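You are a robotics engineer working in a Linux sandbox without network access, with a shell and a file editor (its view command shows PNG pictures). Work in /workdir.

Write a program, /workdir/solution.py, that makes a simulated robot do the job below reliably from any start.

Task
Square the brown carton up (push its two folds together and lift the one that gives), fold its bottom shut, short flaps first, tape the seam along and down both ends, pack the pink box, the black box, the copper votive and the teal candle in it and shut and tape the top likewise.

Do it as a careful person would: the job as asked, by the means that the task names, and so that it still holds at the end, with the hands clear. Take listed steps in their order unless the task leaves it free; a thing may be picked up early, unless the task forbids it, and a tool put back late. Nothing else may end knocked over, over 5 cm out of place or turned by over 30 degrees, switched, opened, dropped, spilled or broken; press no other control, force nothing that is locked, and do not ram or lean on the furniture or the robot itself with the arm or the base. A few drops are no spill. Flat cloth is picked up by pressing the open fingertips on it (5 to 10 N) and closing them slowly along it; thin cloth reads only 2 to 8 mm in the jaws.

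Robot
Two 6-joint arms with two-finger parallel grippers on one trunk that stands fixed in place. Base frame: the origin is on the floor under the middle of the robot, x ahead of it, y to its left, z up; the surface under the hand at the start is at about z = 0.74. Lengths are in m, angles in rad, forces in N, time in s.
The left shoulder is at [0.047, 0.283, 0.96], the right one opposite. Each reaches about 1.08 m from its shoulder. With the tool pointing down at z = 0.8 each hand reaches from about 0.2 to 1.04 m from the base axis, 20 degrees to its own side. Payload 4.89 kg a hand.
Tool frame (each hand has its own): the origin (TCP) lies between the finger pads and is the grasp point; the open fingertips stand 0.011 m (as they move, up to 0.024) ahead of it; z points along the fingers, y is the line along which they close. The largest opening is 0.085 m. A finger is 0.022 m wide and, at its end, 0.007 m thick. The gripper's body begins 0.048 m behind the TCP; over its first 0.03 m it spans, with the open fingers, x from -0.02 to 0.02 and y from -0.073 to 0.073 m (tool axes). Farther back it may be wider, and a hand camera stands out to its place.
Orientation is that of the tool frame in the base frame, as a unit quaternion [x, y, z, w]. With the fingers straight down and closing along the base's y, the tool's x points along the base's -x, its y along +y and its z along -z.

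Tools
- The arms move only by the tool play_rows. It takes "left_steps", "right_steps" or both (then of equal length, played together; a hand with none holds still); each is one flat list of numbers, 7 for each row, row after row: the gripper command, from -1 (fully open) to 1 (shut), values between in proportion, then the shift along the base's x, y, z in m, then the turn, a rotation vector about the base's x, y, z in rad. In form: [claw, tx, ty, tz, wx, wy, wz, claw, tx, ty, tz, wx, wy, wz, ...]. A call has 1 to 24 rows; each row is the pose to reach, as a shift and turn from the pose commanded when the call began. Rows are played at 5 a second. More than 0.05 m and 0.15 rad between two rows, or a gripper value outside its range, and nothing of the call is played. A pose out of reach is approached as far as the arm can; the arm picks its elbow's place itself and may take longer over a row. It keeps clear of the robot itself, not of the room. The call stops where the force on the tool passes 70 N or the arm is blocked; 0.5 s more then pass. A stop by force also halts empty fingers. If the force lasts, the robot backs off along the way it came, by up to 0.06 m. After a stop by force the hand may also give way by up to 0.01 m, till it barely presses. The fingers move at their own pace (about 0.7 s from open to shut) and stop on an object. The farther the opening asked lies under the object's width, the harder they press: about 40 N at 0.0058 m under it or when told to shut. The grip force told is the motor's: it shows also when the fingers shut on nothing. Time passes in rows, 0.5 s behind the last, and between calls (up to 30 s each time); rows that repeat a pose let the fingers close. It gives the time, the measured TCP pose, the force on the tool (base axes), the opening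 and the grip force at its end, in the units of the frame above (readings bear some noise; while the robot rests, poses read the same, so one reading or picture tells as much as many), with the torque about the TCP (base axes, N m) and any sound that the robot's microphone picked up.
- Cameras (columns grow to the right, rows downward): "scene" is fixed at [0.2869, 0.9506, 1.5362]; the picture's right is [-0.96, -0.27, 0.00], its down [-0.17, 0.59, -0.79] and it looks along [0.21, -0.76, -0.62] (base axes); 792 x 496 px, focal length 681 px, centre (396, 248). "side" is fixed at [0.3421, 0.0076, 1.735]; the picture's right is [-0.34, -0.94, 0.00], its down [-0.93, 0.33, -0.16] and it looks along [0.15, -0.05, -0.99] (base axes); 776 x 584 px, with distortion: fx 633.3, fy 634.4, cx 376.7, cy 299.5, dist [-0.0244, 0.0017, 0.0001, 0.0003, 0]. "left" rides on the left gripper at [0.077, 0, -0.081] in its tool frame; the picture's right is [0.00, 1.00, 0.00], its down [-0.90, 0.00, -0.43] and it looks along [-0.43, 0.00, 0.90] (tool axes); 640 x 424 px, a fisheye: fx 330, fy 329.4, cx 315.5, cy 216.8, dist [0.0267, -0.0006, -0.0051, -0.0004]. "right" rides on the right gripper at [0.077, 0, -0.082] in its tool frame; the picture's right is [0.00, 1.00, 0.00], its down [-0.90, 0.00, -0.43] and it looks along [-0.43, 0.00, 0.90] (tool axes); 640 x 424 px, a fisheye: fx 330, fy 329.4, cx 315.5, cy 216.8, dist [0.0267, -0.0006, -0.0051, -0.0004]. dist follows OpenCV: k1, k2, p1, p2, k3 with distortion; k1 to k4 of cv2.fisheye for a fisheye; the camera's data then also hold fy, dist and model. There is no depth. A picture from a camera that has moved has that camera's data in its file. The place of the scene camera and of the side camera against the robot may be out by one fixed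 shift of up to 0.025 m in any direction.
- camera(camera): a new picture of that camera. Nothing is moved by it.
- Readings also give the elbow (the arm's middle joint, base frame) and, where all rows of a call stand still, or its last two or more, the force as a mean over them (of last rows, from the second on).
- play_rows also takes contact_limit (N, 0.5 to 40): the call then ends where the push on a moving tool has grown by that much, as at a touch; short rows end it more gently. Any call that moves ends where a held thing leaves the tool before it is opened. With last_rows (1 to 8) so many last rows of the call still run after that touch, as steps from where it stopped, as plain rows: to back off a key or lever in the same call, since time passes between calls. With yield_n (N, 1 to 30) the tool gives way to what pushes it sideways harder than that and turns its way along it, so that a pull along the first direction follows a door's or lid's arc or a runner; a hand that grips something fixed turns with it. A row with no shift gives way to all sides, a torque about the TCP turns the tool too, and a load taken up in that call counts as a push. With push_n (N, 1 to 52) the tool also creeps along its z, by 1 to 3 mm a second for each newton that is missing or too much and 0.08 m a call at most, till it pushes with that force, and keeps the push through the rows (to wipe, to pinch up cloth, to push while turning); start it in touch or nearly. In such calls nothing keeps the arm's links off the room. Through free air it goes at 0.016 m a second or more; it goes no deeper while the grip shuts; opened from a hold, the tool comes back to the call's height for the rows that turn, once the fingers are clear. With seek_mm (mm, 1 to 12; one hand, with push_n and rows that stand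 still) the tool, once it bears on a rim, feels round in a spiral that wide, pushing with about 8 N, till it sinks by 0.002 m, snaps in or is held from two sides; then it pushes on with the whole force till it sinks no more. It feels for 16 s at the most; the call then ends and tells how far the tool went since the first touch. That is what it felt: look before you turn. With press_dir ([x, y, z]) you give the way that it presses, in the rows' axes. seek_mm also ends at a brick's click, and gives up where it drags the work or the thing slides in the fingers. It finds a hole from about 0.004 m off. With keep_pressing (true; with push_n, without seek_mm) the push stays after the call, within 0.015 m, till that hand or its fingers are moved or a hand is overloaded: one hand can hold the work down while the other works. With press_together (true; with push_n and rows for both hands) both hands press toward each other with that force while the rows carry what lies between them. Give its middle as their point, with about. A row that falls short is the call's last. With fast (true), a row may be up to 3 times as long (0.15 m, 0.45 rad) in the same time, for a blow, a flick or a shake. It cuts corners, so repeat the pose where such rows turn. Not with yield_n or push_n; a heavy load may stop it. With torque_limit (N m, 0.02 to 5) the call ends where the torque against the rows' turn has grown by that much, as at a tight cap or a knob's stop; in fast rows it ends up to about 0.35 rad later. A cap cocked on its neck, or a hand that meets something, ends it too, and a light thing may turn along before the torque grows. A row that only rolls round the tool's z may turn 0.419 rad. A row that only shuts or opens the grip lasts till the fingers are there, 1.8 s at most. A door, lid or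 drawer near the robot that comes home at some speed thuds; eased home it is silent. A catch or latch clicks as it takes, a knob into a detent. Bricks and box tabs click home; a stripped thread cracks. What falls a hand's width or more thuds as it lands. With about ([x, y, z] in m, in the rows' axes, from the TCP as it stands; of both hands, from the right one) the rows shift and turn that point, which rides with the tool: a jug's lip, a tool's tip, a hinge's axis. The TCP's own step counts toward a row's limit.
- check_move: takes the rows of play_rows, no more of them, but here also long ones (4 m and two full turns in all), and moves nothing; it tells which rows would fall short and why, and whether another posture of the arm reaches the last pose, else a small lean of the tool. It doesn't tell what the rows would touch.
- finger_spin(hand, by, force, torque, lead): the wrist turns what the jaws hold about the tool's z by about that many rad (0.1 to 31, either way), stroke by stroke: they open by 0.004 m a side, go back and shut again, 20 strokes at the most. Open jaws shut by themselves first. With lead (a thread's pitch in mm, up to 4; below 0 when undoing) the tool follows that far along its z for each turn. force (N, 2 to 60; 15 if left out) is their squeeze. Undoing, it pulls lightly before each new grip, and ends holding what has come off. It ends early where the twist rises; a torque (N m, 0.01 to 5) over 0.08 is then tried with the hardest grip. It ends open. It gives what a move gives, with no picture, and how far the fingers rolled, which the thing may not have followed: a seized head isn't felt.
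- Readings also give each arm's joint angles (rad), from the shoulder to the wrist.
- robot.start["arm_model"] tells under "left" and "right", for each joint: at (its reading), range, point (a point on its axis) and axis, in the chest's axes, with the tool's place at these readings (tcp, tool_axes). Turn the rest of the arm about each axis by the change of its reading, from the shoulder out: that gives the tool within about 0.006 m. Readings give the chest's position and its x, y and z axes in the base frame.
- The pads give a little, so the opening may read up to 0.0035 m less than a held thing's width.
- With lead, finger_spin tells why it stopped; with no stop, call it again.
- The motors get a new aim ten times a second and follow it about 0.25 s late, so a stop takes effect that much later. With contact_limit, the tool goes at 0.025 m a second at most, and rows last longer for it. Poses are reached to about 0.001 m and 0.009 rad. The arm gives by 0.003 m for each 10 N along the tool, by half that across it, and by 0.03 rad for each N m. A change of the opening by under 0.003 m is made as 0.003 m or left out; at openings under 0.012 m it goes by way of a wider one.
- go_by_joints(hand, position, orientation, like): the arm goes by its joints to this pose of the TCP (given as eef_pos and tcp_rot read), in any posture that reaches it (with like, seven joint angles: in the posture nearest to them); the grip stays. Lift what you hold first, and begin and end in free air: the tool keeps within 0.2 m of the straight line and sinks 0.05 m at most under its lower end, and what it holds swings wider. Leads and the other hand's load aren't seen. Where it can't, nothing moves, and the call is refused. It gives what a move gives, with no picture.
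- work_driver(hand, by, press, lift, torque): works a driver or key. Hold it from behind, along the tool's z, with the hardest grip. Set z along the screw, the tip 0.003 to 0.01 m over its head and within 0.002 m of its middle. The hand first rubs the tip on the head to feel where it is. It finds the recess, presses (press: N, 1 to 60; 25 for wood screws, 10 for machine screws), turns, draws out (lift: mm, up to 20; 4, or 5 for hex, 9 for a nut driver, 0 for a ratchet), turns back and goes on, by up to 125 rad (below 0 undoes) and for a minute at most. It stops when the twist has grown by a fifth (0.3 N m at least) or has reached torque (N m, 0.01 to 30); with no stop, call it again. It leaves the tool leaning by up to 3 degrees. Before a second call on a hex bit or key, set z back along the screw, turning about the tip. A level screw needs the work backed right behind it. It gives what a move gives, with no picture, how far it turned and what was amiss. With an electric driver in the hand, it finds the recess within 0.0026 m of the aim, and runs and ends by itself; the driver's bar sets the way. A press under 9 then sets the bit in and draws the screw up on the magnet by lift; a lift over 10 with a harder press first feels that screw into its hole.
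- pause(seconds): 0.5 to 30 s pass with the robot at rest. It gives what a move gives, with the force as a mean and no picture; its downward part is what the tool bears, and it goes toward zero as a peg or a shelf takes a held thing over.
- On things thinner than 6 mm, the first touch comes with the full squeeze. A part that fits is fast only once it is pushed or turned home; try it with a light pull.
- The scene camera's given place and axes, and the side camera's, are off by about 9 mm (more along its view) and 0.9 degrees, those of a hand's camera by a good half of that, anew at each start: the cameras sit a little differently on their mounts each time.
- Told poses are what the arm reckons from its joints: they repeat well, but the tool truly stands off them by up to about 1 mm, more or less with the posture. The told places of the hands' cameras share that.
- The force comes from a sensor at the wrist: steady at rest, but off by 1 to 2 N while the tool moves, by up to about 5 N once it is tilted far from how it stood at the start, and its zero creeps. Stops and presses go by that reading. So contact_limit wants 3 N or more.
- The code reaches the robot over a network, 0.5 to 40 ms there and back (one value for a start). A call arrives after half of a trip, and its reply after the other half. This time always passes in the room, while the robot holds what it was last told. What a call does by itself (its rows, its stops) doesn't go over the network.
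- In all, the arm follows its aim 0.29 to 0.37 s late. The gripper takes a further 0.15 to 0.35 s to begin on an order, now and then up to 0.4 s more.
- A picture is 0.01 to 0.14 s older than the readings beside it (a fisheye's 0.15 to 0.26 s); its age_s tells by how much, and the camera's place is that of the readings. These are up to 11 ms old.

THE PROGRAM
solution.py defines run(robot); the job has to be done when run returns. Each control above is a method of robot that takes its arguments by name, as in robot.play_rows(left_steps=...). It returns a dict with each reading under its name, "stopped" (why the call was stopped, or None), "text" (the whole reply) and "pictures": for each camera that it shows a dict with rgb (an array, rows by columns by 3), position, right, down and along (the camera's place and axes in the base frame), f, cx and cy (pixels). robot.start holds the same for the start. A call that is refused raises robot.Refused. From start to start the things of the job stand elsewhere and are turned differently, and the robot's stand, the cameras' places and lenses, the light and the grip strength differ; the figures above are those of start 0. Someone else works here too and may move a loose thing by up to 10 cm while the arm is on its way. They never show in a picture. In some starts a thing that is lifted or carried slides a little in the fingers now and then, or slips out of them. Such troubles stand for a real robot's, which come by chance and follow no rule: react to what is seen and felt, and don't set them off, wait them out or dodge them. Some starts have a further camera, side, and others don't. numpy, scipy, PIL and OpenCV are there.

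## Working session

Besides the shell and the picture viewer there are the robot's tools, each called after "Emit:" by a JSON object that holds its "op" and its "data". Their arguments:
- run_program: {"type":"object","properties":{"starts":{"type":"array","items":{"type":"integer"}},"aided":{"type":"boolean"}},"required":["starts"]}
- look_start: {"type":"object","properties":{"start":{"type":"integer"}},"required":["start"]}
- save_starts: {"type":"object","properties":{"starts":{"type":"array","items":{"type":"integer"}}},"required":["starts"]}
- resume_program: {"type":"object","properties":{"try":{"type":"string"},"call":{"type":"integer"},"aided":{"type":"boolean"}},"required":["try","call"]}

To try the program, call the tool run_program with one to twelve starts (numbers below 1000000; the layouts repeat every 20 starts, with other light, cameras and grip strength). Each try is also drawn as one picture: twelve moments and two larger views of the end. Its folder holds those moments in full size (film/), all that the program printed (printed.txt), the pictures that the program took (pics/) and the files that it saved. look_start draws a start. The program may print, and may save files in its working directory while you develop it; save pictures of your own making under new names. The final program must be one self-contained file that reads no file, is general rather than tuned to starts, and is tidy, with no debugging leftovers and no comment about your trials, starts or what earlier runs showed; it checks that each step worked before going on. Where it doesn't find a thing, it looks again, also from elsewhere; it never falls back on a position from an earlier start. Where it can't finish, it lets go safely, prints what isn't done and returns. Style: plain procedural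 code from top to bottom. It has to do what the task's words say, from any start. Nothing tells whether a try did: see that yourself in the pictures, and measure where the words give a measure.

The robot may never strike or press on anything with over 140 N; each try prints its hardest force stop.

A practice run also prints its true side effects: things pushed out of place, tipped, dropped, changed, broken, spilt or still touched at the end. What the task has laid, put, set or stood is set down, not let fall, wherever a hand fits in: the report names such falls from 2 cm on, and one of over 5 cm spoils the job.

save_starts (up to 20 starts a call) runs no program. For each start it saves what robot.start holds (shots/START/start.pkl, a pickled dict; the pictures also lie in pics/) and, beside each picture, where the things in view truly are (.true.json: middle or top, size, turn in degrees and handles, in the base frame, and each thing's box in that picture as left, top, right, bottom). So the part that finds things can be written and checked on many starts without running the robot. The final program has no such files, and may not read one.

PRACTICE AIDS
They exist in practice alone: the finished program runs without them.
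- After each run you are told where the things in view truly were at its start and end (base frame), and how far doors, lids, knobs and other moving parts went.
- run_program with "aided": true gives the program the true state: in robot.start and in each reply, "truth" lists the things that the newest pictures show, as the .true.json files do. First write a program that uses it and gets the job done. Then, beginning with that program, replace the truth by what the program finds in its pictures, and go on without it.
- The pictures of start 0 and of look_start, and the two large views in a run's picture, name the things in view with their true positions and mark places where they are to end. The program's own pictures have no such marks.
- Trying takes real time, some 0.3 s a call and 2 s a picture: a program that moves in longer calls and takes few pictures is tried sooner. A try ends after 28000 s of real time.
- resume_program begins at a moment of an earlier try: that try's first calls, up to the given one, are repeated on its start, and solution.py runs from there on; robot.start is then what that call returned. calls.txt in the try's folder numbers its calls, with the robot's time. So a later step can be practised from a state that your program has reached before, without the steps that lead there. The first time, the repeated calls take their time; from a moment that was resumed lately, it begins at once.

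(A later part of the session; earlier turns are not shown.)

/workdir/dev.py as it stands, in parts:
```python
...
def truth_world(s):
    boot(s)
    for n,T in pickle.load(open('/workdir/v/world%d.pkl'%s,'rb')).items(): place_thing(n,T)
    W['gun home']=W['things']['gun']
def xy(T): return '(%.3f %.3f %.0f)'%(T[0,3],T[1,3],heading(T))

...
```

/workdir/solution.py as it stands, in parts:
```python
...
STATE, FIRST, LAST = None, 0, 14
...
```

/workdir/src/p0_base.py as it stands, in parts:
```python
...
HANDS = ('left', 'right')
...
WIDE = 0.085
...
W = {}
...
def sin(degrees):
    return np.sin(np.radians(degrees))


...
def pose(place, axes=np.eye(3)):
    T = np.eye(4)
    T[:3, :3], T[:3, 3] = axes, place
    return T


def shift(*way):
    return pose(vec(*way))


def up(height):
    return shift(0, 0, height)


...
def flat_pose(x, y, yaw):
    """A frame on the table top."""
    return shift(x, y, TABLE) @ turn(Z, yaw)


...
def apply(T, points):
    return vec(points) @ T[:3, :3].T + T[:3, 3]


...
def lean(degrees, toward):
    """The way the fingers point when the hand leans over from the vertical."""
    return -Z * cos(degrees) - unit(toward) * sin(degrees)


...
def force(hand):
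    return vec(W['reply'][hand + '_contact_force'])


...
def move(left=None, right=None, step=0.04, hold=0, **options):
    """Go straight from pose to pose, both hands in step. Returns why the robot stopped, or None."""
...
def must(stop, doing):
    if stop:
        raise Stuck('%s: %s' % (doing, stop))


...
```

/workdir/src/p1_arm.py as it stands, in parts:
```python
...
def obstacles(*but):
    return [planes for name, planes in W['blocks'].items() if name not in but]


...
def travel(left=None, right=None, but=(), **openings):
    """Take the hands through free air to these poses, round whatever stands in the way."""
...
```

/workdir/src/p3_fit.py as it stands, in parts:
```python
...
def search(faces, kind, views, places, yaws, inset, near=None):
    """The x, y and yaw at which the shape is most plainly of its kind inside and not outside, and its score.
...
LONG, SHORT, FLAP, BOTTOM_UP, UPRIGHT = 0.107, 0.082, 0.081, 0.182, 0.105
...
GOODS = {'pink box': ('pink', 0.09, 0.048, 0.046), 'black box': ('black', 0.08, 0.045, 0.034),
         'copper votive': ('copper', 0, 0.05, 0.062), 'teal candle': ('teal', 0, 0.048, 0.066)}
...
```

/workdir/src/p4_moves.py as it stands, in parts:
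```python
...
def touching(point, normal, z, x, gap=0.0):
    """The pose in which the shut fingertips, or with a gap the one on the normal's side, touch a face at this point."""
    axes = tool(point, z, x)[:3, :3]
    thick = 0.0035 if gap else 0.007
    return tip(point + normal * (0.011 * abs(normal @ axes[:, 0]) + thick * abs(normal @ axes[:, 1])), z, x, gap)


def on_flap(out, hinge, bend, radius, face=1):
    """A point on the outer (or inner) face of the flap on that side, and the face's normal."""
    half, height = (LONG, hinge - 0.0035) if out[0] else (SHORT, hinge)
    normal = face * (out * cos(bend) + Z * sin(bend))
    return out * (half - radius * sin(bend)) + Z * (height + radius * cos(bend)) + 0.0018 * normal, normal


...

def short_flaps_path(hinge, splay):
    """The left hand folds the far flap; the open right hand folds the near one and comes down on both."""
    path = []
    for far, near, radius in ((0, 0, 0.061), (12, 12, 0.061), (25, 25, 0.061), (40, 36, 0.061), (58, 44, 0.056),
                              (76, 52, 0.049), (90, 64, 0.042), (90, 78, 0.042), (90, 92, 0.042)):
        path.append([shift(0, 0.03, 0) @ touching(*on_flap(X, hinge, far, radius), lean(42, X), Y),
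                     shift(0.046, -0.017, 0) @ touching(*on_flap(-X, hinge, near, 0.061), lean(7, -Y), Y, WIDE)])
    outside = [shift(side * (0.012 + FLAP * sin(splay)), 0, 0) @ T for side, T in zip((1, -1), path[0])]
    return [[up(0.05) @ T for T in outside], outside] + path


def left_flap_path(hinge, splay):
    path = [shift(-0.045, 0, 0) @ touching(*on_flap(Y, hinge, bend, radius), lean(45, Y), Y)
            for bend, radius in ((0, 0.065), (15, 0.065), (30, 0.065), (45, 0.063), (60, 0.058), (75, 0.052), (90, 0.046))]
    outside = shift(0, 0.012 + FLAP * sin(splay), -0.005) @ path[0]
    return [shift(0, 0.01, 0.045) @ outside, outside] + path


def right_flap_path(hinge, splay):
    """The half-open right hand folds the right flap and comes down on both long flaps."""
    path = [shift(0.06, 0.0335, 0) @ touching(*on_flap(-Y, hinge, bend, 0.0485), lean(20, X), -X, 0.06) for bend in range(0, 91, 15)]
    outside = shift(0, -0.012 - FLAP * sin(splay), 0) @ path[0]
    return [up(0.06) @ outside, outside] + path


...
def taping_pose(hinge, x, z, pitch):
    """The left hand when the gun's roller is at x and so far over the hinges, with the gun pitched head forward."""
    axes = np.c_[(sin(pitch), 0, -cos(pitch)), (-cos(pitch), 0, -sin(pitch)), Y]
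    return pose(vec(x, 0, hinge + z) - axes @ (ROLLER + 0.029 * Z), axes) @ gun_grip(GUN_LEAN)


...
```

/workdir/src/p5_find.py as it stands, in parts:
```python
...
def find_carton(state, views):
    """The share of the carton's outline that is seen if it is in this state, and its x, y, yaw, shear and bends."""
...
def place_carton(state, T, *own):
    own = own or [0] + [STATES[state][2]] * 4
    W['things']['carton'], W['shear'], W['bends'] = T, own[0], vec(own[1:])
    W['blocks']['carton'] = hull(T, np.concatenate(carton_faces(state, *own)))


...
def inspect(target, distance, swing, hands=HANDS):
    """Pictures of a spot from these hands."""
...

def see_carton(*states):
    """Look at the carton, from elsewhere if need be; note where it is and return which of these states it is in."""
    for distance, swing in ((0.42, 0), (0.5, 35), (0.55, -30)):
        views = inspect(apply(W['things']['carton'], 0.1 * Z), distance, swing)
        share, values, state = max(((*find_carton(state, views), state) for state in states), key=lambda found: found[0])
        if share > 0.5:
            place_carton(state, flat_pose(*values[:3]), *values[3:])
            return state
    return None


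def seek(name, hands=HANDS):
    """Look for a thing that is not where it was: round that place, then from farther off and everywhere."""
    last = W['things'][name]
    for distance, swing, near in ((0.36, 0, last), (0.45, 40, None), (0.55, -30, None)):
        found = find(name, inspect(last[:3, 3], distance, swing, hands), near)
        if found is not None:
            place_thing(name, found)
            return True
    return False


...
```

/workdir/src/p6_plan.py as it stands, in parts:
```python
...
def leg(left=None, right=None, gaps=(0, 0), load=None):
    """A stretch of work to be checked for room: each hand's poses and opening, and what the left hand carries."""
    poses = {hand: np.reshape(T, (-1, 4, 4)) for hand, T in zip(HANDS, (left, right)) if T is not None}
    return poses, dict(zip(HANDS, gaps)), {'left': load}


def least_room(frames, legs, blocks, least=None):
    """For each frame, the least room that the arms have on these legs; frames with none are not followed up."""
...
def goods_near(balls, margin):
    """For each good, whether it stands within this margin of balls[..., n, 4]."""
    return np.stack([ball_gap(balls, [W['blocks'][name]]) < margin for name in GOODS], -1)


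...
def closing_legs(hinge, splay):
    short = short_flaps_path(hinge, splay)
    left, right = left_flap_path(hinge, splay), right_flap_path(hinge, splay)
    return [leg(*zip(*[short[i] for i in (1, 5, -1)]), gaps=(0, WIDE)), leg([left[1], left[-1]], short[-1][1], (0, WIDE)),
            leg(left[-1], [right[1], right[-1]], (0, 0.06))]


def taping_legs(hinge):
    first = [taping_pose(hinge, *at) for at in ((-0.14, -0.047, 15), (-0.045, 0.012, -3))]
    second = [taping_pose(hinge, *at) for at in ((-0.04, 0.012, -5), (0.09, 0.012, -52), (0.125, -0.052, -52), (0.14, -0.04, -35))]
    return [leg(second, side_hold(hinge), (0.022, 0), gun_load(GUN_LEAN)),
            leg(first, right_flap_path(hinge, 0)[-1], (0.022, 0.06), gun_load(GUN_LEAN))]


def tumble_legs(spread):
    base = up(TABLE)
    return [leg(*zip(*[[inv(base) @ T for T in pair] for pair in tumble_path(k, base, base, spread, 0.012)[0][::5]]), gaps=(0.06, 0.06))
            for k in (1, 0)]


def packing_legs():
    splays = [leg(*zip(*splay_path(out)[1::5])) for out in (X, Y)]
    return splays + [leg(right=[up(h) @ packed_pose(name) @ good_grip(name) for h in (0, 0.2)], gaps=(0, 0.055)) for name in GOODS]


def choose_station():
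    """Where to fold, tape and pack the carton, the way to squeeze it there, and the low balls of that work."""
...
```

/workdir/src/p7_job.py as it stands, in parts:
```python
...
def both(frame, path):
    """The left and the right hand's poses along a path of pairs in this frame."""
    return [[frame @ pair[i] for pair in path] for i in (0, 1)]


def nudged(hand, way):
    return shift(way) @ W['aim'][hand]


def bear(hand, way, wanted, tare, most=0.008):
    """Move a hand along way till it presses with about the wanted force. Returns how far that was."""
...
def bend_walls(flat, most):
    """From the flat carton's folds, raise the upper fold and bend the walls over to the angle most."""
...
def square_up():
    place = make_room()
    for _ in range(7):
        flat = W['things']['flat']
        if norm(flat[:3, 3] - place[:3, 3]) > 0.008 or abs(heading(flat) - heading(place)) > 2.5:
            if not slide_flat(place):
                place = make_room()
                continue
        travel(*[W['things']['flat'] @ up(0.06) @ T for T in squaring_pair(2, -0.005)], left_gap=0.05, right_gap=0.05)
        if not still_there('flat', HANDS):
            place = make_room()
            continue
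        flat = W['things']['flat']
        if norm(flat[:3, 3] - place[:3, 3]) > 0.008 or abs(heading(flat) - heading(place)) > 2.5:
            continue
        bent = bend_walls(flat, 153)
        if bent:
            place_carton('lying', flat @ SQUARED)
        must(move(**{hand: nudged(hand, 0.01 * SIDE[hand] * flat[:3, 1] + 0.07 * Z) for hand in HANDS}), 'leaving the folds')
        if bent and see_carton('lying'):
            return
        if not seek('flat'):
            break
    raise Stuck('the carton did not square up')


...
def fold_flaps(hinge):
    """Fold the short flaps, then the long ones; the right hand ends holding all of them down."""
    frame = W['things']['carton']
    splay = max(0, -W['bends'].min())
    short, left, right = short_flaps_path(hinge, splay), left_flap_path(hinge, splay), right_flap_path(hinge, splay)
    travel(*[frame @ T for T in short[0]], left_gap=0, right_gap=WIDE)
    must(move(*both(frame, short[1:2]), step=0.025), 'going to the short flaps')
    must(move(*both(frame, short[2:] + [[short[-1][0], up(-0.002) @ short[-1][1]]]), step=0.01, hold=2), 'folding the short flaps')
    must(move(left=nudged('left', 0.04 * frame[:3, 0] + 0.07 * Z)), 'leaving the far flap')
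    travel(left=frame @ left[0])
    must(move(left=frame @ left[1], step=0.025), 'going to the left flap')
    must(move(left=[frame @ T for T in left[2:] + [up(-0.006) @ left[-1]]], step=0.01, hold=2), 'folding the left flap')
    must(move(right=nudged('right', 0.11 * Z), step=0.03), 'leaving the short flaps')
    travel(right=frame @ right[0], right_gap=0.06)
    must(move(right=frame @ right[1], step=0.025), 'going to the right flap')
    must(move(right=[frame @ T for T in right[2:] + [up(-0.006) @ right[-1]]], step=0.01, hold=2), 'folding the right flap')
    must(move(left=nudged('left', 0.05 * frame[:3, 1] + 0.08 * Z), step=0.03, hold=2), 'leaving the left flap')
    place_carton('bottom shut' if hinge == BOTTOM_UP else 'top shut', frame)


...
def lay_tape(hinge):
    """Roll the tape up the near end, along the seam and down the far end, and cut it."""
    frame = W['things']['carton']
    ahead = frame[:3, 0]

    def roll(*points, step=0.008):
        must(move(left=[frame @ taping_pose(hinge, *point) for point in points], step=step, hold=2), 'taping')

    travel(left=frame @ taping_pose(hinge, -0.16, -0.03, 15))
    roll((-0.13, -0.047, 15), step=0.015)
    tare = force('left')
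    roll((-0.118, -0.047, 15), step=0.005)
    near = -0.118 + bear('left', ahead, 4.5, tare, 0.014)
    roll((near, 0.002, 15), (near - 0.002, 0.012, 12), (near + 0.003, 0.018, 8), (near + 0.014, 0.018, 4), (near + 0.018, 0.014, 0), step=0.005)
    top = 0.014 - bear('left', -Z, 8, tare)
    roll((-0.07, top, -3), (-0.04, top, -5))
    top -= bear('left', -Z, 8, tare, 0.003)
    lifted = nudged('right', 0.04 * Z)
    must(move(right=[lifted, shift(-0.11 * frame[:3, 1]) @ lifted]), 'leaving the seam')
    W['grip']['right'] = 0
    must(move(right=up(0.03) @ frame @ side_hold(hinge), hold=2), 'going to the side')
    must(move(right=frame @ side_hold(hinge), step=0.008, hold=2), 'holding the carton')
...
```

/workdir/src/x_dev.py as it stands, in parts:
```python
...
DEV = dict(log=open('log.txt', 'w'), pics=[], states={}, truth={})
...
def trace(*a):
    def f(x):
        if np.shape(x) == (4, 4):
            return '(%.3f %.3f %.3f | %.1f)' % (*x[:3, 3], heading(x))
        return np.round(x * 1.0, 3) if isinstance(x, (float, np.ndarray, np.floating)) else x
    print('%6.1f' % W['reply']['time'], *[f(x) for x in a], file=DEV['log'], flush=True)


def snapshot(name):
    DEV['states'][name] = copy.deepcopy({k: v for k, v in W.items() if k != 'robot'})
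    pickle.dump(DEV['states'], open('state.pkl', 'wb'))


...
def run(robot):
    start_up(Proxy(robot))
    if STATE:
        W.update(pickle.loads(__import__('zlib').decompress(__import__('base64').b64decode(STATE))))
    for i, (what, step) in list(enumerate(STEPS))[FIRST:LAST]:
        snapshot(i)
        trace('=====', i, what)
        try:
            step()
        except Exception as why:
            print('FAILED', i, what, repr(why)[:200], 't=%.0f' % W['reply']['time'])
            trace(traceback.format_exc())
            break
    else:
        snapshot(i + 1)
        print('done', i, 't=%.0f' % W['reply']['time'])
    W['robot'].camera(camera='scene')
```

```bash
cd /workdir; for r in 010 012 013 014 015; do echo "=== $r"; cut -c1-170 runs/${r}_start0/printed.txt; done; cat flaps.py
```

```text
=== 010
touch r 6s l[545, 303, 970] F[-0.5, 0.0, -0.5] r[545, 38, 774] F[-0.3, -1.0, 6.5] 
slid 7s l[545, 303, 970] F[-0.3, -0.1, -0.5] r[545, 58, 774] F[0.8, -2.8, 5.5] 
   truth [0.546, 0.18, 0.742] -90.0 0 bbf=0 btf=0 bw=178 fbf=0 ftf=0 lbf=0 lw=2 rbf=0 rtf=0 rw=2
push 13s l[546, 298, 763] F[-0.4, 24.5, 0.7] r[546, -97, 768] F[-0.2, -24.1, 2.3] 
a14 15s l[546, 293, 763] F[0.2, 25.1, -1.6] r[546, -97, 802] F[1.2, -25.0, 4.0] 
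   truth [0.546, 0.176, 0.742] -90.0 0 bbf=0 btf=0 bw=166 lbf=0 ltf=0 lw=13 rbf=0 rtf=0 rw=13
a30 17s l[546, 278, 763] F[-0.1, 5.7, -1.4] r[546, -99, 843] F[0.2, -4.9, 0.7] 
   truth [0.546, 0.159, 0.744] -90.0 1 bbf=0 btf=0 bw=152 lbf=0 ltf=0 lw=27 rbf=0 rtf=0 rw=27
== open t=17.1
a45 19s l[546, 258, 763] F[0.1, 19.7, -1.9] r[547, -102, 865] F[0.2, -16.2, 10.4] 
   truth [0.546, 0.139, 0.742] -90.0 0 bbf=0 btf=0 bw=140 lbf=0 ltf=0 lw=39 rbf=0 rtf=0 rw=39
a70 22s l[547, 204, 763] F[1.0, 24.3, 6.0] r[547, -99, 909] F[-2.4, -13.2, 25.3] 
   truth [0.548, 0.082, 0.744] -89.0 1 bbf=0 btf=0 bw=112 fbf=0 lbf=0 ltf=0 lw=67 rbf=0 rtf=0 rw=67
a100 26s l[548, 152, 764] F[-1.2, 20.6, 17.0] r[547, -71, 921] F[-1.9, -1.5, 32.2] 
   truth [0.549, 0.027, 0.748] -89.0 3 bbf=0 btf=0 bw=79 ftf=0 lbf=0 ltf=0 lw=100 rbf=0 rtf=0 rw=100
   truth [0.549, 0.027, 0.748] -89.0 3 bbf=0 btf=0 bw=79 ftf=0 lbf=0 ltf=0 lw=100 rbf=0 rtf=0 rw=100
== 100 t=25.5
  stopped: stopped in row 1 (left hand): the held thing left the tool; the commanded p
   truth [0.549, 0.032, 0.742] -89.0 0 bbf=0 btf=0 bw=84 lbf=0 ltf=0 lw=95 rbf=0 rtf=0 rw=95
  short right [0.002 0.003 0.018] [ 0.03 -0.    0.  ] 
a120 32s l[547, 282, 963] F[0.5, 0.5, -0.3] r[548, -23, 907] F[0.7, 3.2, 8.5] 
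   truth [0.55, 0.023, 0.742] -89.0 0 bbf=0 btf=0 bw=62 fbf=0 ftf=0 lbf=0 lw=117 rbf=0 rtf=0 rw=117
  short right [ 0.004 -0.     0.031] [ 0.03 -0.01  0.01] 
a145 35s l[546, 281, 964] F[0.4, 0.7, -0.2] r[550, 20, 878] F[-0.2, -12.0, 37.8] 
   truth [0.553, 0.026, 0.742] -89.0 0 bbf=0 btf=0 bw=45 fbf=0 ftf=0 lbf=0 lw=135 rbf=0 rtf=0 rw=135
   truth [0.553, 0.026, 0.742] -89.0 0 bbf=0 btf=0 bw=45 fbf=0 ftf=0 lbf=0 lw=135 rbf=0 rtf=0 rw=135
  stopped: stopped in row 5 (right hand): the held thing left the tool; the commanded 
a110 36s l[547, 282, 963] F[0.9, 0.8, -0.3] r[547, -8, 893] F[0.7, -0.1, 0.2] 
   truth [0.549, 0.021, 0.742] -90.0 0 bbf=0 btf=0 bw=53 fbf=0 ftf=0 lbf=0 lw=126 rbf=0 rtf=0 rw=126
a70 40s l[547, 282, 963] F[0.6, 0.7, -0.3] r[546, -97, 898] F[0.4, -0.2, 1.1] 
   truth None None None bbf=0 btf=0 bw=88 fbf=0 ftf=0 lbf=0 lw=91 rbf=0 rtf=0 rw=91
   truth None None None bbf=0 btf=0 bw=88 fbf=0 ftf=0 lbf=0 lw=91 rbf=0 rtf=0 rw=91
=== 012
0 68s l[641, 152, 1008] F[0.0, 0.2, -0.3] r[395, 9, 1009] F[2.0, -0.3, 1.3] 
   truth [0.478, 0.152, 0.871] -150.0 90 bbf=0 bw=90 fbf=0 ftf=0 lbf=0 ltf=0 lw=89 rbf=0 rtf=0 rw=89
== ready t=67.7
a15 70s l[610, 134, 1006] F[3.3, 1.5, -1.0] r[426, 27, 1007] F[-1.9, -2.8, 0.5] 
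   truth [0.478, 0.152, 0.872] -150.0 90 bbf=0 bw=90 fbf=0 ftf=0 lbf=14 ltf=0 lw=89 rbf=14 rtf=0 rw=89
a30 72s l[597, 127, 1001] F[3.0, 2.3, 0.2] r[440, 35, 1001] F[-2.0, -3.4, 2.0] 
   truth [0.477, 0.151, 0.871] -150.0 90 bbf=0 btf=1 bw=90 fbf=0 lbf=25 ltf=0 lw=89 rbf=27 rtf=0 rw=89
a60 74s l[582, 118, 974] F[1.3, 0.6, 3.0] r[454, 44, 976] F[0.1, -1.3, 5.4] 
   truth [0.476, 0.152, 0.871] -150.0 90 bbf=0 bw=90 fbf=0 ftf=0 lbf=53 ltf=0 lw=89 rbf=53 rtf=0 rw=89
a90 76s l[587, 121, 948] F[-2.0, -1.7, 6.5] r[449, 40, 949] F[3.0, 1.1, 7.6] 
   truth [0.476, 0.152, 0.871] -150.0 90 bbf=0 btf=0 bw=90 fbf=0 lbf=80 ltf=0 lw=89 rbf=79 rtf=0 rw=89
free 78s l[587, 121, 1035] F[-0.2, -0.3, -0.7] r[448, 40, 1036] F[2.0, -0.2, 0.5] 
   truth [0.477, 0.152, 0.871] -149.0 90 bbf=0 btf=0 bw=90 fbf=0 lbf=40 ltf=0 lw=89 rbf=39 rtf=0 rw=89
   truth [0.477, 0.152, 0.871] -149.0 90 bbf=0 btf=0 bw=90 fbf=0 lbf=40 ltf=0 lw=89 rbf=39 rtf=0 rw=89
a110 92s l[588, 121, 932] F[-3.8, -2.6, 5.4] r[448, 40, 934] F[4.4, 2.2, 6.4] 
   truth [0.476, 0.152, 0.871] -149.0 90 bbf=0 btf=0 bw=90 fbf=0 lbf=109 ltf=0 lw=89 rbf=105 rtf=0 rw=89
free 94s l[587, 121, 1035] F[0.2, -0.2, -0.5] r[448, 40, 1036] F[1.5, -0.5, 0.0] 
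   truth [0.477, 0.152, 0.871] -149.0 90 bbf=0 btf=0 bw=90 fbf=0 lbf=56 ltf=0 lw=89 rbf=54 rtf=0 rw=89
a130 97s l[594, 124, 922] F[-3.3, -1.6, 8.9] r[443, 37, 924] F[6.2, 0.8, 9.0] 
   truth [0.477, 0.152, 0.871] -149.0 90 bbf=0 btf=0 bw=90 fbf=0 lbf=142 ltf=0 lw=89 rbf=135 rtf=0 rw=89
free 99s l[587, 121, 1035] F[0.0, 0.0, -0.8] r[448, 40, 1036] F[1.9, -0.7, 0.6] 
   truth [0.476, 0.152, 0.871] -149.0 90 bbf=0 btf=0 bw=90 fbf=0 lbf=74 ltf=0 lw=89 rbf=71 rtf=0 rw=89
a150 102s l[597, 125, 919] F[-23.8, -13.3, 27.6] r[439, 34, 920] F[23.2, 11.8, 17.6] 
   truth [0.477, 0.151, 0.871] -149.0 90 bbf=0 btf=1 bw=90 fbf=0 lbf=155 ltf=0 lw=89 rbf=153 rtf=0 rw=89
free 105s l[588, 121, 1035] F[-0.3, -0.1, -1.0] r[448, 40, 1036] F[1.2, -0.5, 0.4] 
   truth [0.477, 0.153, 0.871] -149.0 90 bbf=0 btf=1 bw=91 fbf=0 lbf=85 ltf=0 lw=88 rbf=84 rtf=0 rw=88
=== 013
[-0.50452762  0.86339555  0.        ] [-0.45725731  0.78250211 -0.42261826] [-0.50452762  0.86339555  0.        ] [ 0.45725731 -0.78250211 -0.42261826]
0 82s l[455, 186, 1012] F[0.7, 0.3, 0.9] r[581, -24, 1013] F[0.1, 0.3, 0.0] 
   truth [0.477, 0.152, 0.871] -149.0 90 bbf=0 btf=0 bw=90 fbf=0 ftf=0 lbf=40 ltf=0 lw=89 rbf=39 rtf=0 rw=89
== ready t=82.1
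a8 84s l[468, 165, 1012] F[-8.2, 16.3, 2.2] r[569, -5, 1013] F[9.6, -15.0, -0.6] 
   truth [0.477, 0.15, 0.871] -150.0 90 bbf=3 btf=0 bw=90 fbf=3 ftf=0 lbf=40 ltf=0 lw=89 rbf=39 rtf=0 rw=89
  short right [ 0.009 -0.013  0.002] [-0.03 -0.02 -0.01] 
a16 86s l[469, 163, 1012] F[-23.8, 37.2, 8.1] r[570, -5, 1014] F[22.3, -36.5, 0.7] 
   truth [0.478, 0.15, 0.871] -150.0 90 bbf=3 btf=1 bw=90 fbf=3 ftf=0 lbf=40 ltf=0 lw=89 rbf=39 rtf=0 rw=89
free 88s l[460, 179, 1100] F[0.6, 0.7, 0.6] r[576, -18, 1101] F[0.3, 0.5, -0.9] 
   truth [0.481, 0.166, 0.871] -146.0 90 bbf=1 btf=1 bw=92 fbf=1 ftf=0 lbf=40 ltf=0 lw=87 rbf=39 rtf=0 rw=87
=== 014
   truth [0.477, 0.152, 0.871] -149.0 90 bbf=0 btf=0 bw=90 fbf=0 ftf=0 lbf=56 ltf=0 lw=89 rbf=54 rtf=0 rw=89
Rs 101s l[415, 166, 1012] F[0.9, 1.2, 1.0] r[528, 64, 932] F[0.3, 0.1, 4.6] 
   truth [0.477, 0.152, 0.871] -149.0 90 bbf=0 bw=90 fbf=0 ftf=0 lbf=91 ltf=0 lw=89 rbf=90 rtf=0 rw=89
== held t=101.3
a15 103s l[433, 134, 1011] F[0.5, 4.5, 4.0] r[529, 64, 931] F[1.1, -1.3, 4.6] 
   truth [0.477, 0.15, 0.871] -149.0 90 bbf=0 bw=90 fbf=12 ftf=0 lbf=91 ltf=0 lw=89 rbf=90 rtf=0 rw=89
a35 106s l[445, 115, 1002] F[-0.1, 4.1, 4.9] r[529, 64, 931] F[1.4, -1.1, 4.3] 
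   truth [0.478, 0.148, 0.871] -149.0 90 bbf=0 bw=90 fbf=28 ftf=0 lbf=91 ltf=0 lw=89 rbf=91 rtf=0 rw=89
a60 108s l[452, 104, 978] F[0.1, 2.6, 9.0] r[529, 64, 931] F[1.4, -0.5, 4.2] 
   truth [0.478, 0.148, 0.871] -149.0 90 bbf=0 bw=90 fbf=49 ftf=0 lbf=91 ltf=0 lw=89 rbf=91 rtf=0 rw=89
a90 110s l[449, 108, 948] F[3.1, -2.1, 9.5] r[528, 65, 931] F[-0.8, 2.2, 3.8] 
   truth [0.476, 0.153, 0.871] -149.0 90 bbf=0 bw=90 fbf=90 ftf=3 lbf=91 ltf=0 lw=89 rbf=91 rtf=0 rw=89
press 111s l[449, 108, 948] F[1.3, -1.1, 18.5] r[528, 65, 931] F[0.1, 2.1, 3.6] 
   truth [0.476, 0.153, 0.871] -149.0 90 bbf=0 bw=90 fbf=90 ftf=3 lbf=91 ltf=0 lw=89 rbf=91 rtf=0 rw=89
== left t=111.1
   truth [0.475, 0.153, 0.871] -149.0 90 bbf=0 bw=90 fbf=90 ftf=3 lbf=90 ltf=0 lw=89 rbf=90 rtf=0 rw=89
out 112s l[449, 108, 948] F[0.2, -0.6, 18.7] r[528, 65, 1042] F[0.1, 0.3, -0.5] 
   truth [0.475, 0.153, 0.871] -149.0 90 bbf=0 bw=90 fbf=90 ftf=3 lbf=90 ltf=0 lw=89 rbf=90 rtf=0 rw=89
R 117s l[449, 108, 948] F[0.2, 0.1, 19.2] r[613, 51, 1014] F[-0.6, 1.2, -1.2] 
a15 119s l[449, 110, 948] F[-1.4, 4.9, 18.9] r[591, 89, 1012] F[2.6, -2.4, -1.9] 
   truth [0.474, 0.155, 0.871] -148.0 90 bbf=13 bw=91 fbf=90 ftf=3 lbf=90 ltf=0 lw=88 rbf=90 rtf=0 rw=88
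a35 121s l[449, 110, 948] F[-0.3, 6.6, 18.6] r[577, 114, 1002] F[3.2, -2.5, -0.2] 
   truth [0.472, 0.157, 0.871] -146.0 90 bbf=33 bw=92 fbf=90 ftf=2 lbf=90 ltf=0 lw=87 rbf=90 rtf=0 rw=87
a60 123s l[450, 109, 948] F[2.3, 2.9, 19.0] r[569, 126, 978] F[-1.3, 0.8, 4.5] 
   truth [0.473, 0.156, 0.871] -146.0 90 bbf=59 bw=92 fbf=90 ftf=1 lbf=90 ltf=0 lw=87 rbf=90 rtf=0 rw=87
a90 125s l[450, 109, 948] F[3.7, 2.0, 18.4] r[575, 115, 947] F[-3.2, -0.1, 3.6] 
   truth [0.473, 0.155, 0.871] -146.0 90 bbf=79 bw=92 fbf=90 ftf=1 lbf=90 ltf=0 lw=87 rbf=90 rtf=0 rw=87
press 127s l[450, 109, 948] F[3.5, 2.4, 18.5] r[575, 116, 946] F[-3.7, -1.4, 8.3] 
end 129s l[423, 151, 1041] F[1.1, 0.8, 0.5] r[575, 116, 946] F[-2.8, 0.2, 7.6] 
   truth [0.473, 0.156, 0.871] -146.0 90 bbf=81 bw=92 fbf=90 ftf=1 lbf=90 ltf=0 lw=87 rbf=90 rtf=0 rw=87
== end t=129.0
=== 015
   truth [0.473, 0.156, 0.872] -146.0 90 bbf=81 bw=92 fbf=90 ftf=1 lbf=89 ltf=0 lw=87 rbf=89 rw=87
at 135s l[500, 346, 768] F[-0.8, 0.7, 2.0] r[575, 116, 946] F[-2.9, 0.3, 7.9] 
shut 137s l[500, 346, 768] F[-0.7, 0.9, 1.5] r[575, 116, 946] F[-2.5, 0.3, 8.0] 
0.0221 39.6
lift 139s l[499, 347, 818] F[-0.5, -0.1, -3.2] r[575, 116, 946] F[-2.8, 0.2, 8.3] 
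[-0.14, 0.3, 0.06]
   truth [0.473, 0.156, 0.871] -146.0 90 bbf=81 btf=1 bw=92 fbf=90 lbf=89 ltf=0 lw=87 rbf=89 rw=87
{'name': 'red tape gun', 'centre': [0.552, 0.374, 0.811], 'size': [0.307, 0.125, 0.058], 'yaw': 10.0, 'tilt': 13, 'foot_top_z': [0.749, 0.873], 'handles': [[0.465, 0.341,
ready 145s l[333, -32, 1124] F[2.2, 1.6, -2.4] r[575, 116, 946] F[-1.8, 0.7, 7.6] 
[0.18, 0.22, -0.12]
   truth [0.474, 0.155, 0.871] -146.0 90 bbf=82 btf=1 bw=92 fbf=90 ftf=1 lbf=89 ltf=0 lw=87 rbf=89 rw=87
{'name': 'red tape gun', 'centre': [0.328, -0.036, 1.067], 'size': [0.307, 0.125, 0.058], 'yaw': 22.0, 'tilt': 92, 'foot_top_z': [0.904, 1.231], 'handles': [[0.326, -0.03
[ 0.32788283 -0.03616472  1.07058106]
== ready t=145.3
def lean(deg,toward): return -Z*np.cos(rad(deg))-unit(toward)*np.sin(rad(deg))
def on_flap(side,half,top,a,r):
    return side*(half-r*np.sin(rad(a))+.002*np.cos(rad(a)))+Z*(top+r*np.cos(rad(a))+.002*np.sin(rad(a)))
def flap_poses(C,H):
    def Ls(a,r): return C@tip(on_flap(X,.107,H-.004,a,r)+.004*X+.004*Z,lean(35,X),x=Y)
    def Rs(a,r): return C@tip(on_flap(-X,.107,H-.004,a,r)+.0425*X-.005*Y,lean(0,-Y),x=Y*-1,w=.085)
    def Ll(a,r): return C@tip(on_flap(Y,.082,H,a,r)+.004*Y+.004*Z-.0*X,lean(35,Y),x=-X)
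    def Rl(a,r): return C@tip(on_flap(-Y,.082,H,a,r)+.03*Y+.055*X,lean(10,X),x=X,w=.06)
    return Ls,Rs,Ll,Rl
```

```bash
cd /workdir; python3 - <<'E'
import re
def sub(f,a,b):
    s=open(f).read(); assert s.count(a)==1,(f,a,s.count(a)); open(f,'w').write(s.replace(a,b))
s=open('src/p4_moves.py').read()
a=s.index('def short_flaps_path'); b=s.index('def left_flap_path')
s=s[:a]+'''def short_flaps_path(hinge, splay):
    """Both hands, shut, fold the short flaps against each other."""
    path = [[shift(0, 0.03, 0) @ touching(*on_flap(side * X, hinge, bend, radius), lean(tilt, side * X), Y) for side, tilt in ((1, 42), (-1, 30))]
            for bend, radius in ((0, 0.061), (12, 0.061), (25, 0.061), (40, 0.061), (58, 0.056), (76, 0.049), (90, 0.042))]
    outside = [shift(side * (0.012 + FLAP * sin(splay)), 0, 0) @ T for side, T in zip((1, -1), path[0])]
    return [[up(0.05) @ T for T in outside], outside] + path


def straddle_path(hinge):
    """The open right hand folds the near flap again and comes down on both short flaps."""
    return [shift(0.046, -0.018, 0) @ touching(*on_flap(-X, hinge, bend, 0.061), lean(7, -Y), Y, WIDE) for bend in (15, 30, 45, 60, 75, 94)]


'''+s[b:]
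open('src/p4_moves.py','w').write(s)
sub('src/p6_plan.py','''    short = short_flaps_path(hinge, splay)
    left, right = left_flap_path(hinge, splay), right_flap_path(hinge, splay)
    return [leg(*zip(*[short[i] for i in (1, 5, -1)]), gaps=(0, WIDE)), leg([left[1], left[-1]], short[-1][1], (0, WIDE)),
            leg(left[-1], [right[1], right[-1]], (0, 0.06))]''','''    short, straddle = short_flaps_path(hinge, splay), straddle_path(hinge)
    left, right = left_flap_path(hinge, splay), right_flap_path(hinge, splay)
    return [leg(*zip(short[1], short[-1])), leg(short[-1][0], [straddle[0], straddle[-1]], (0, WIDE)),
            leg([left[1], left[-1]], straddle[-1], (0, WIDE)), leg(left[-1], [right[1], right[-1]], (0, 0.06))]''')
sub('src/p7_job.py','''    travel(*[frame @ T for T in short[0]], left_gap=0, right_gap=WIDE)
    must(move(*both(frame, short[1:2]), step=0.025), 'going to the short flaps')
    must(move(*both(frame, short[2:] + [[short[-1][0], up(-0.002) @ short[-1][1]]]), step=0.01, hold=2), 'folding the short flaps')
''','''    straddle = [frame @ T for T in straddle_path(hinge)]
    travel(*[frame @ T for T in short[0]], left_gap=0, right_gap=0)
    must(move(*both(frame, short[1:2]), step=0.025), 'going to the short flaps')
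    must(move(*both(frame, short[2:]), step=0.01, hold=2), 'folding the short flaps')
    must(move(right=[frame @ short[i][1] for i in (-3, -5)], step=0.02), 'leaving the near flap')
    W['grip']['right'] = WIDE
    must(move(right=[up(0.02) @ W['aim']['right'], up(0.02) @ straddle[0], straddle[0]], step=0.02, hold=2), 'opening over the near flap')
    must(move(right=straddle[1:], step=0.01, hold=2), 'holding the short flaps')
''')
sub('src/p7_job.py','''    must(move(right=nudged('right', 0.11 * Z), step=0.03), 'leaving the short flaps')
''','''    must(move(right=nudged('right', 0.11 * Z), step=0.03, hold=2), 'leaving the short flaps')
    bear('left', -Z, 20, tare)
''')
sub('src/p7_job.py','''    must(move(left=frame @ left[1], step=0.025), 'going to the left flap')
''','''    must(move(left=frame @ left[1], step=0.025, hold=2), 'going to the left flap')
    tare = force('left')
''')
sub('src/p7_job.py','bend_walls(flat, 153)','bend_walls(flat, 142)')
sub('src/x_dev.py','''file=DEV['log'], flush=True)
            return r
''','''file=DEV['log'], flush=True)
                if DEV.get('spy'):
                    self.camera(camera='scene')
            return r
''')
sub('src/x_dev.py','''        snapshot(i)
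''','''        snapshot(i)
        DEV['spy'] = i in SPY
''')
sub('mk','''s+='\\nSTATE, FIRST, LAST = %r, %d, %d\\n'%(state,first,int(a[0])+1)''','''s+='\\nSTATE, FIRST, LAST, SPY = %r, %d, %d, [%s]\\n'%(state,first,int(a[0])+1,__import__('os').environ.get('SPY',''))''')
E
cat t2.py; cat par; cat > sub.py <<'E'
def sub(f,a,b):
    f='/workdir/src/'+f if not f.startswith('/') else f
    s=open(f).read(); assert s.count(a)==1,(f,a,s.count(a)); open(f,'w').write(s.replace(a,b))
def redef(f,first,nxt,new):
    f='/workdir/src/'+f; s=open(f).read(); a=s.index(first); b=s.index(nxt,a+1) if nxt else len(s); open(f,'w').write(s[:a]+new+s[b:])
E
cat > t4.py <<'E'
exec(open('/workdir/dev.py').read())
for s in map(int,sys.argv[1:]):
    truth_world(s); t=time.time()
    try:
        st,sp,work=choose_station()
        fixed=obstacles('carton',*GOODS)
        r=[least_room(st[None],l,b)[0] for l,b in((taping_legs(UPRIGHT)+taping_legs(BOTTOM_UP),obstacles('carton','gun',*GOODS)),(closing_legs(UPRIGHT,25)+closing_legs(BOTTOM_UP,0),fixed),(packing_legs(),fixed),(tumble_legs(sp),fixed))]
        print(s,xy(st),sp,np.round(r,3),goods_near(work,.012)*1,'%.0fs'%(time.time()-t))
    except Stuck as e: print(s,e)
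E
./par t4.py
```

```text
exec(open('dev.py').read())
for s in map(int,sys.argv[1:]):
    truth_world(s); t=time.time(); o=str(s)
    try:
        o+=' free '+str(np.round([choose_grasp(n)[1]*1000 for n in GOODS]))+' gun %d'%gun_slant(W['things']['gun'])
        S,sp,b=choose_station(); tk=goods_near(b,.012); o+=' st %s'%(xy(S)); W['station']=S
        P,near,b2=choose_opening_place(W['things']['flat'],S,tk); o+=' | slide %s'%(xy(inv(W['things']['flat'])@P)); W['work']=np.r_[b,b2]
        for n,m in zip(GOODS,tk|near):
            if m: F=choose_parking(n,choose_grasp(n)[0]); o+=' %s%s'%(n[:4],xy(F)); place_thing(n,F)
        place_carton('splayed',S); o+=' then'
        for n in GOODS: o+=' %.0f'%(choose_grasp(n)[1]*1000); del W['blocks'][n]
    except Stuck as e: o+=' '+str(e)
    print(o,'%.1fs'%(time.time()-t))
#!/bin/bash
export OMP_NUM_THREADS=1 OPENBLAS_NUM_THREADS=1
(python3 $1 0 1 2 3 4 5 6 7 8 9 > v/o1.txt 2>&1 &  python3 $1 10 11 12 13 14 15 16 17 18 19 > v/o2.txt 2>&1; wait); cat v/o1.txt v/o2.txt
0 (0.520 0.060 16) 45 [0.025 0.023 0.04  0.021] [0 0 0 0] 1s
1 (0.540 0.100 16) 32 [0.026 0.023 0.04  0.034] [0 0 0 0] 1s
2 (0.520 0.120 24) 32 [0.026 0.023 0.04  0.034] [0 0 0 0] 2s
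3 (0.560 0.000 16) 32 [0.013 0.015 0.04  0.023] [0 1 1 1] 1s
4 (0.440 0.040 16) 32 [0.022 0.023 0.04  0.027] [0 0 0 0] 1s
5 (0.520 0.100 24) 32 [0.021 0.023 0.04  0.04 ] [0 1 0 0] 1s
6 (0.480 0.080 24) 32 [0.018 0.023 0.04  0.031] [0 0 0 0] 1s
7 (0.500 0.060 16) 32 [0.025 0.023 0.04  0.04 ] [0 0 0 0] 1s
8 (0.500 0.100 24) 32 [0.022 0.023 0.04  0.022] [0 0 0 0] 1s
9 (0.580 0.080 16) 32 [0.026 0.023 0.04  0.024] [0 0 0 0] 1s
10 (0.420 0.020 8) 32 [0.021 0.023 0.04  0.025] [1 0 1 1] 1s
11 (0.500 0.120 24) 32 [0.018 0.023 0.04  0.021] [1 0 0 0] 1s
12 (0.500 0.180 8) 45 [0.026 0.023 0.04  0.022] [0 0 0 0] 1s
13 (0.440 0.080 -8) 45 [0.023 0.023 0.032 0.027] [0 0 0 0] 1s
14 (0.560 0.060 16) 32 [0.024 0.023 0.04  0.031] [0 0 0 0] 1s
15 (0.480 0.080 24) 32 [0.018 0.023 0.04  0.031] [0 0 0 0] 1s
16 (0.400 0.020 16) 32 [0.017 0.023 0.04  0.02 ] [0 0 0 0] 1s
17 (0.520 0.080 16) 45 [0.026 0.023 0.04  0.032] [0 0 0 0] 1s
18 (0.480 0.040 16) 32 [0.021 0.023 0.04  0.04 ] [0 0 0 0] 1s
19 (0.420 0.040 16) 32 [0.022 0.023 0.04  0.015] [0 1 0 1] 1s
```

```bash
cd /workdir; python3 - <<'E'
from sub import *
redef('p5_find.py','def see_carton','def seek','''def see_carton(*states, hands=HANDS):
    """Look at the carton, from elsewhere if need be; note where it is and return which of these states it is in."""
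    middle = apply(W['things']['carton'], 0.1 * Z)
    for distance, swing in ((0.42, 0), (0.5, 35), (0.55, -30)):
        views = inspect(middle, distance, swing, hands)
        if len(hands) == 1:
            views += inspect(middle, distance, swing - 55, hands)
        share, values, state = max(((*find_carton(state, views), state) for state in states), key=lambda found: found[0])
        if share > 0.5:
            place_carton(state, flat_pose(*values[:3]), *values[3:])
            return state
    return None


''')
sub('p7_job.py','''    place_carton('bottom shut' if hinge == BOTTOM_UP else 'top shut', frame)
''','''    state = 'bottom shut' if hinge == BOTTOM_UP else 'top shut'
    place_carton(state, frame)
    see_carton(state, hands=['left'])
''')
sub('p7_job.py','''    roll((-0.13, -0.047, 15), step=0.015)
    tare = force('left')
    roll((-0.118, -0.047, 15), step=0.005)
    near = -0.118 + bear('left', ahead, 4.5, tare, 0.014)
''','''    roll((-0.135, -0.047, 15), step=0.015)
    tare = force('left')
    move(left=frame @ taping_pose(hinge, -0.095, -0.047, 15), step=0.002, contact_limit=3)
    bear('left', ahead, 4.5, tare)
    near = -0.135 + (W['aim']['left'] - frame @ taping_pose(hinge, -0.135, -0.047, 15))[:3, 3] @ ahead
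''')
E
cat > lg <<'E'
#!/usr/bin/env python3
"""lg RUN [FIRST [LAST]] [-q]: compact log"""
import sys,glob,re
a=[x for x in sys.argv[1:] if x[0]!='-']; q='-q' in sys.argv
d=sorted(glob.glob('/workdir/runs/'+a[0]))[-1]; lo=int(a[1]) if len(a)>1 else 0; hi=int(a[2]) if len(a)>2 else (lo if len(a)>1 else 99)
k=-1; out=[]; last={}; lt=None
for l in open(d+'/log.txt'):
    l=l.rstrip()
    m=re.search(r'===== (\d+)',l)
    if m: k=int(m[1])
    if not lo<=k<=hi or l.startswith(('    ~','  File "/nix')) or l.strip().startswith(('~','^')): continue
    l=re.sub(r'; the commanded pose.*| \(the readings.*','',l).replace('the force on the tool changed by as much as was asked','TOUCH').replace('stopped in row','@').replace(', ',',')
    l=re.sub(r'stops so far[^|]*\|?','',l); l=re.sub(r' +',' ',l)
    if ' . l[' in l:
        if q and '@' not in l and 'heard' not in l: continue
        for h in 'lr':
            m=re.search(h+r'\[([^]]*)\] F\[([^]]*)\] o(\d+)',l); p=list(map(float,(m[1]+','+m[2]+','+m[3]).split(',')))
            if h in last and max(abs(x-y) for x,y in zip(p,last[h]))<1.6: l=l.replace(m[0],'')
            else: last[h]=p; l=l.replace(m[0],'%s[%s] F%s o%s'%(h,m[1],','.join('%d'%round(x) for x in p[3:6]),m[3]))
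        out.append(re.sub(r' +',' ',l.replace(' . ',' '))[:200])
    elif ' pic ' in l:
        t=l.split('TRUE')[1] if 'TRUE' in l else ''
        t=re.sub(r' (bw|rw)=\d+| \w[tb]f=0(?= |$)','',t)
        if 'scene' in l:
            if t!=lt and out: out[-1]+=' >>'+t
        elif t!=lt or not q: out.append(' '.join(l.split()[:4])+(t if t!=lt else ''))
        lt=t
    else: out.append(l[:200])
print('\n'.join(out))
E
chmod +x lg; SPY=3,10 ./mk 13
```

```text
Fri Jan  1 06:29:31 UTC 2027
```

Emit:
{"op": "run_program", "data": {"starts": [0,17], "aided": true}}

```text
start 0: the program ran to its end; ended at 347 s after 172 calls; force stops 0; side effects: none; picture: runs/026_start0/film.png
truly, at the start (base frame, m): brown carton middle [0.545, 0.16, 0.742], turned -90.0 degrees; pink box middle [0.465, -0.274, 0.763], turned 117.0 degrees; brown carton inside top [0.5, 0.16, 0.823], turned -90.0 degrees; black box middle [0.645, -0.255, 0.757], turned 0.0 degrees; copper votive middle [0.512, -0.15, 0.771], turned 135.0 degrees; teal candle middle [0.559, -0.283, 0.773], turned 24.0 degrees; brown carton left top flap middle [0.632, 0.185, 0.748], turned to 0.0 degrees (shut 90.0, open 0.0); brown carton front top flap middle [0.636, 0.16, 0.742], turned to 0.0 degrees (shut 90.0, open 0.0); brown carton left wall middle [0.545, 0.185, 0.748], turned to 2.0 degrees (shut 90.0, open 0.0); red tape gun middle [0.549, 0.374, 0.769], turned 10.0 degrees; carton leaflet middle [0.884, 0.08, 0.873], turned -90.0 degrees; brown carton left bottom flap middle [0.458, 0.185, 0.748], turned to 0.0 degrees (shut 90.0, open 0.0); brown carton back top flap middle [0.636, 0.0, 0.751], turned to 0.0 degrees (shut 90.0, open 0.0); brown carton front bottom flap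 middle [0.454, 0.16, 0.742], turned to 0.0 degrees (shut 90.0, open 0.0); brown carton back wall middle [0.545, 0.0, 0.751], turned to 178.0 degrees (shut 90.0, open 0.0); brown carton right top flap middle [0.632, -0.025, 0.745], turned to -0.0 degrees (shut 90.0, open 0.0)
truly, at the end (base frame, m): brown carton middle [0.523, 0.147, 0.836], turned 15.0 degrees; pink box middle [0.465, -0.274, 0.763], turned 117.0 degrees; brown carton inside top [0.544, 0.069, 0.789], turned 15.0 degrees; black box middle [0.645, -0.255, 0.757], turned 0.0 degrees; copper votive middle [0.78, -0.219, 0.771], turned 135.0 degrees; teal candle middle [0.559, -0.283, 0.773], turned 24.0 degrees; brown carton front top flap middle [0.524, 0.144, 0.928], turned to 0.5 degrees (shut 90.0, open 0.0); brown carton back top flap middle [0.567, -0.013, 0.923], turned to 1.1 degrees (shut 90.0, open 0.0); brown carton left top flap middle [0.442, 0.037, 0.921], turned to 0.1 degrees (shut 90.0, open 0.0); brown carton right top flap middle [0.648, 0.093, 0.921], turned to -0.0 degrees (shut 90.0, open 0.0); brown carton back wall middle [0.566, -0.011, 0.832], turned to 90.1 degrees (shut 90.0, open 0.0); brown carton left wall middle [0.442, 0.039, 0.834], turned to 89.9 degrees (shut 90.0, open 0.0)
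truly, parts that move: brown carton left top flap turns from 90 (shut) to 0 (open) degrees: 0 at the start, 0 to 0.1 on the way, 0.1 at the end; brown carton front top flap turns from 90 (shut) to 0 (open) degrees: 0 at the start, 0 to 1.6 on the way, 0.5 at the end; brown carton left wall turns from 90 (shut) to 0 (open) degrees: 2 at the start, 2 to 134.9 on the way, 89.9 at the end; brown carton left bottom flap turns from 90 (shut) to 0 (open) degrees: 0 at the start, 0 to 91.6 on the way, 87.8 at the end; brown carton back top flap turns from 90 (shut) to 0 (open) degrees: 0 at the start, 0 to 2.1 on the way, 1.1 at the end; brown carton front bottom flap turns from 90 (shut) to 0 (open) degrees: 0 at the start, 0 to 90.3 on the way, 58.5 at the end; brown carton back wall turns from 90 (shut) to 0 (open) degrees: 178 at the start, 45.1 to 178 on the way, 90.1 at the end; brown carton right top flap turns from 90 (shut) to 0 (open) degrees: -0 at the start, -0 to -0 on the way, -0 at the end
FAILED 7 flip Stuck('the carton could not be turned over') t=346

start 17: the program ran to its end; ended at 403 s after 191 calls; force stops 0; side effects: none; picture: runs/026_start17/film.png
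truly, at the start (base frame, m): brown carton middle [0.572, 0.183, 0.742], turned -89.0 degrees; pink box middle [0.569, -0.149, 0.763], turned -9.0 degrees; brown carton inside top [0.527, 0.182, 0.823], turned -89.0 degrees; black box middle [0.55, -0.246, 0.757], turned -49.0 degrees; copper votive middle [0.395, -0.101, 0.771], turned 59.0 degrees; teal candle middle [0.367, -0.264, 0.773], turned 177.0 degrees; red tape gun middle [0.547, 0.402, 0.769], turned 5.0 degrees; video lamp switch middle [0.75, -0.502, 1.033], slid to 0.008 (shut 0.0, open 0.008); brown carton left top flap middle [0.659, 0.21, 0.748], turned to 0.0 degrees (shut 90.0, open 0.0); brown carton left wall middle [0.571, 0.209, 0.748], turned to 2.0 degrees (shut 90.0, open 0.0); brown carton right top flap middle [0.663, 0.0, 0.745], turned to -0.0 degrees (shut 90.0, open 0.0); brown carton right wall middle [0.576, -0.002, 0.745], turned to 2.0 degrees (shut 90.0, open 0.0); carton leaflet middle [0.851, -0.006, 0.873], turned -92.0 degrees; brown carton front top flap middle [0.663, 0.185, 0.742], turned to 0.0 degrees (shut 90.0, open 0.0); brown carton back top flap middle [0.667, 0.026, 0.751], turned to 0.0 degrees (shut 90.0, open 0.0); brown carton back wall middle [0.575, 0.024, 0.751], turned to 178.0 degrees (shut 90.0, open 0.0)
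truly, at the end (base frame, m): brown carton middle [0.611, 0.198, 0.871], turned -167.0 degrees; pink box middle [0.507, 0.313, 0.764], turned -28.0 degrees; brown carton inside top [0.63, 0.119, 0.916], turned -167.0 degrees; black box middle [0.55, -0.246, 0.757], turned -49.0 degrees; copper votive middle [0.395, -0.101, 0.771], turned 59.0 degrees; teal candle middle [0.367, -0.264, 0.773], turned 177.0 degrees; brown carton front bottom flap middle [0.618, 0.167, 0.947], turned to 51.8 degrees (shut 90.0, open 0.0); brown carton back bottom flap middle [0.641, 0.068, 0.949], turned to 48.4 degrees (shut 90.0, open 0.0); brown carton left bottom flap middle [0.694, 0.134, 0.92], turned to 87.4 degrees (shut 90.0, open 0.0); brown carton right bottom flap middle [0.565, 0.103, 0.92], turned to 87.2 degrees (shut 90.0, open 0.0); brown carton left wall middle [0.733, 0.143, 0.871], turned to 89.7 degrees (shut 90.0, open 0.0); brown carton back wall middle [0.648, 0.039, 0.871], turned to 90.3 degrees (shut 90.0, open 0.0); brown carton right wall middle [0.525, 0.094, 0.871], turned to 89.7 degrees (shut 90.0, open 0.0); brown carton left top flap middle [0.732, 0.143, 0.784], turned to 1.5 degrees (shut 90.0, open 0.0); brown carton front top flap middle [0.611, 0.195, 0.78], turned to 4.4 degrees (shut 90.0, open 0.0); brown carton back top flap middle [0.648, 0.039, 0.78], turned to 0.9 degrees (shut 90.0, open 0.0)
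truly, parts that move: video lamp switch slides from 0 (shut) to 8 (open) mm: 8 at the start, 8 to 8 on the way, 8 at the end; brown carton left top flap turns from 90 (shut) to 0 (open) degrees: 0 at the start, 0 to 1.6 on the way, 1.5 at the end; brown carton left wall turns from 90 (shut) to 0 (open) degrees: 2 at the start, 2 to 135 on the way, 89.7 at the end; brown carton right top flap turns from 90 (shut) to 0 (open) degrees: -0 at the start, -0 to 1.2 on the way, 0.6 at the end; brown carton right wall turns from 90 (shut) to 0 (open) degrees: 2 at the start, 2 to 91 on the way, 89.7 at the end; brown carton front top flap turns from 90 (shut) to 0 (open) degrees: 0 at the start, 0 to 12.5 on the way, 4.4 at the end; brown carton back top flap turns from 90 (shut) to 0 (open) degrees: 0 at the start, -1.4 to 2.1 on the way, 0.9 at the end; brown carton back wall turns from 90 (shut) to 0 (open) degrees: 178 at the start, 45 to 178 on the way, 90.3 at the end
FAILED 9 pack Stuck('leaving the pink box: out of reach') t=402
```

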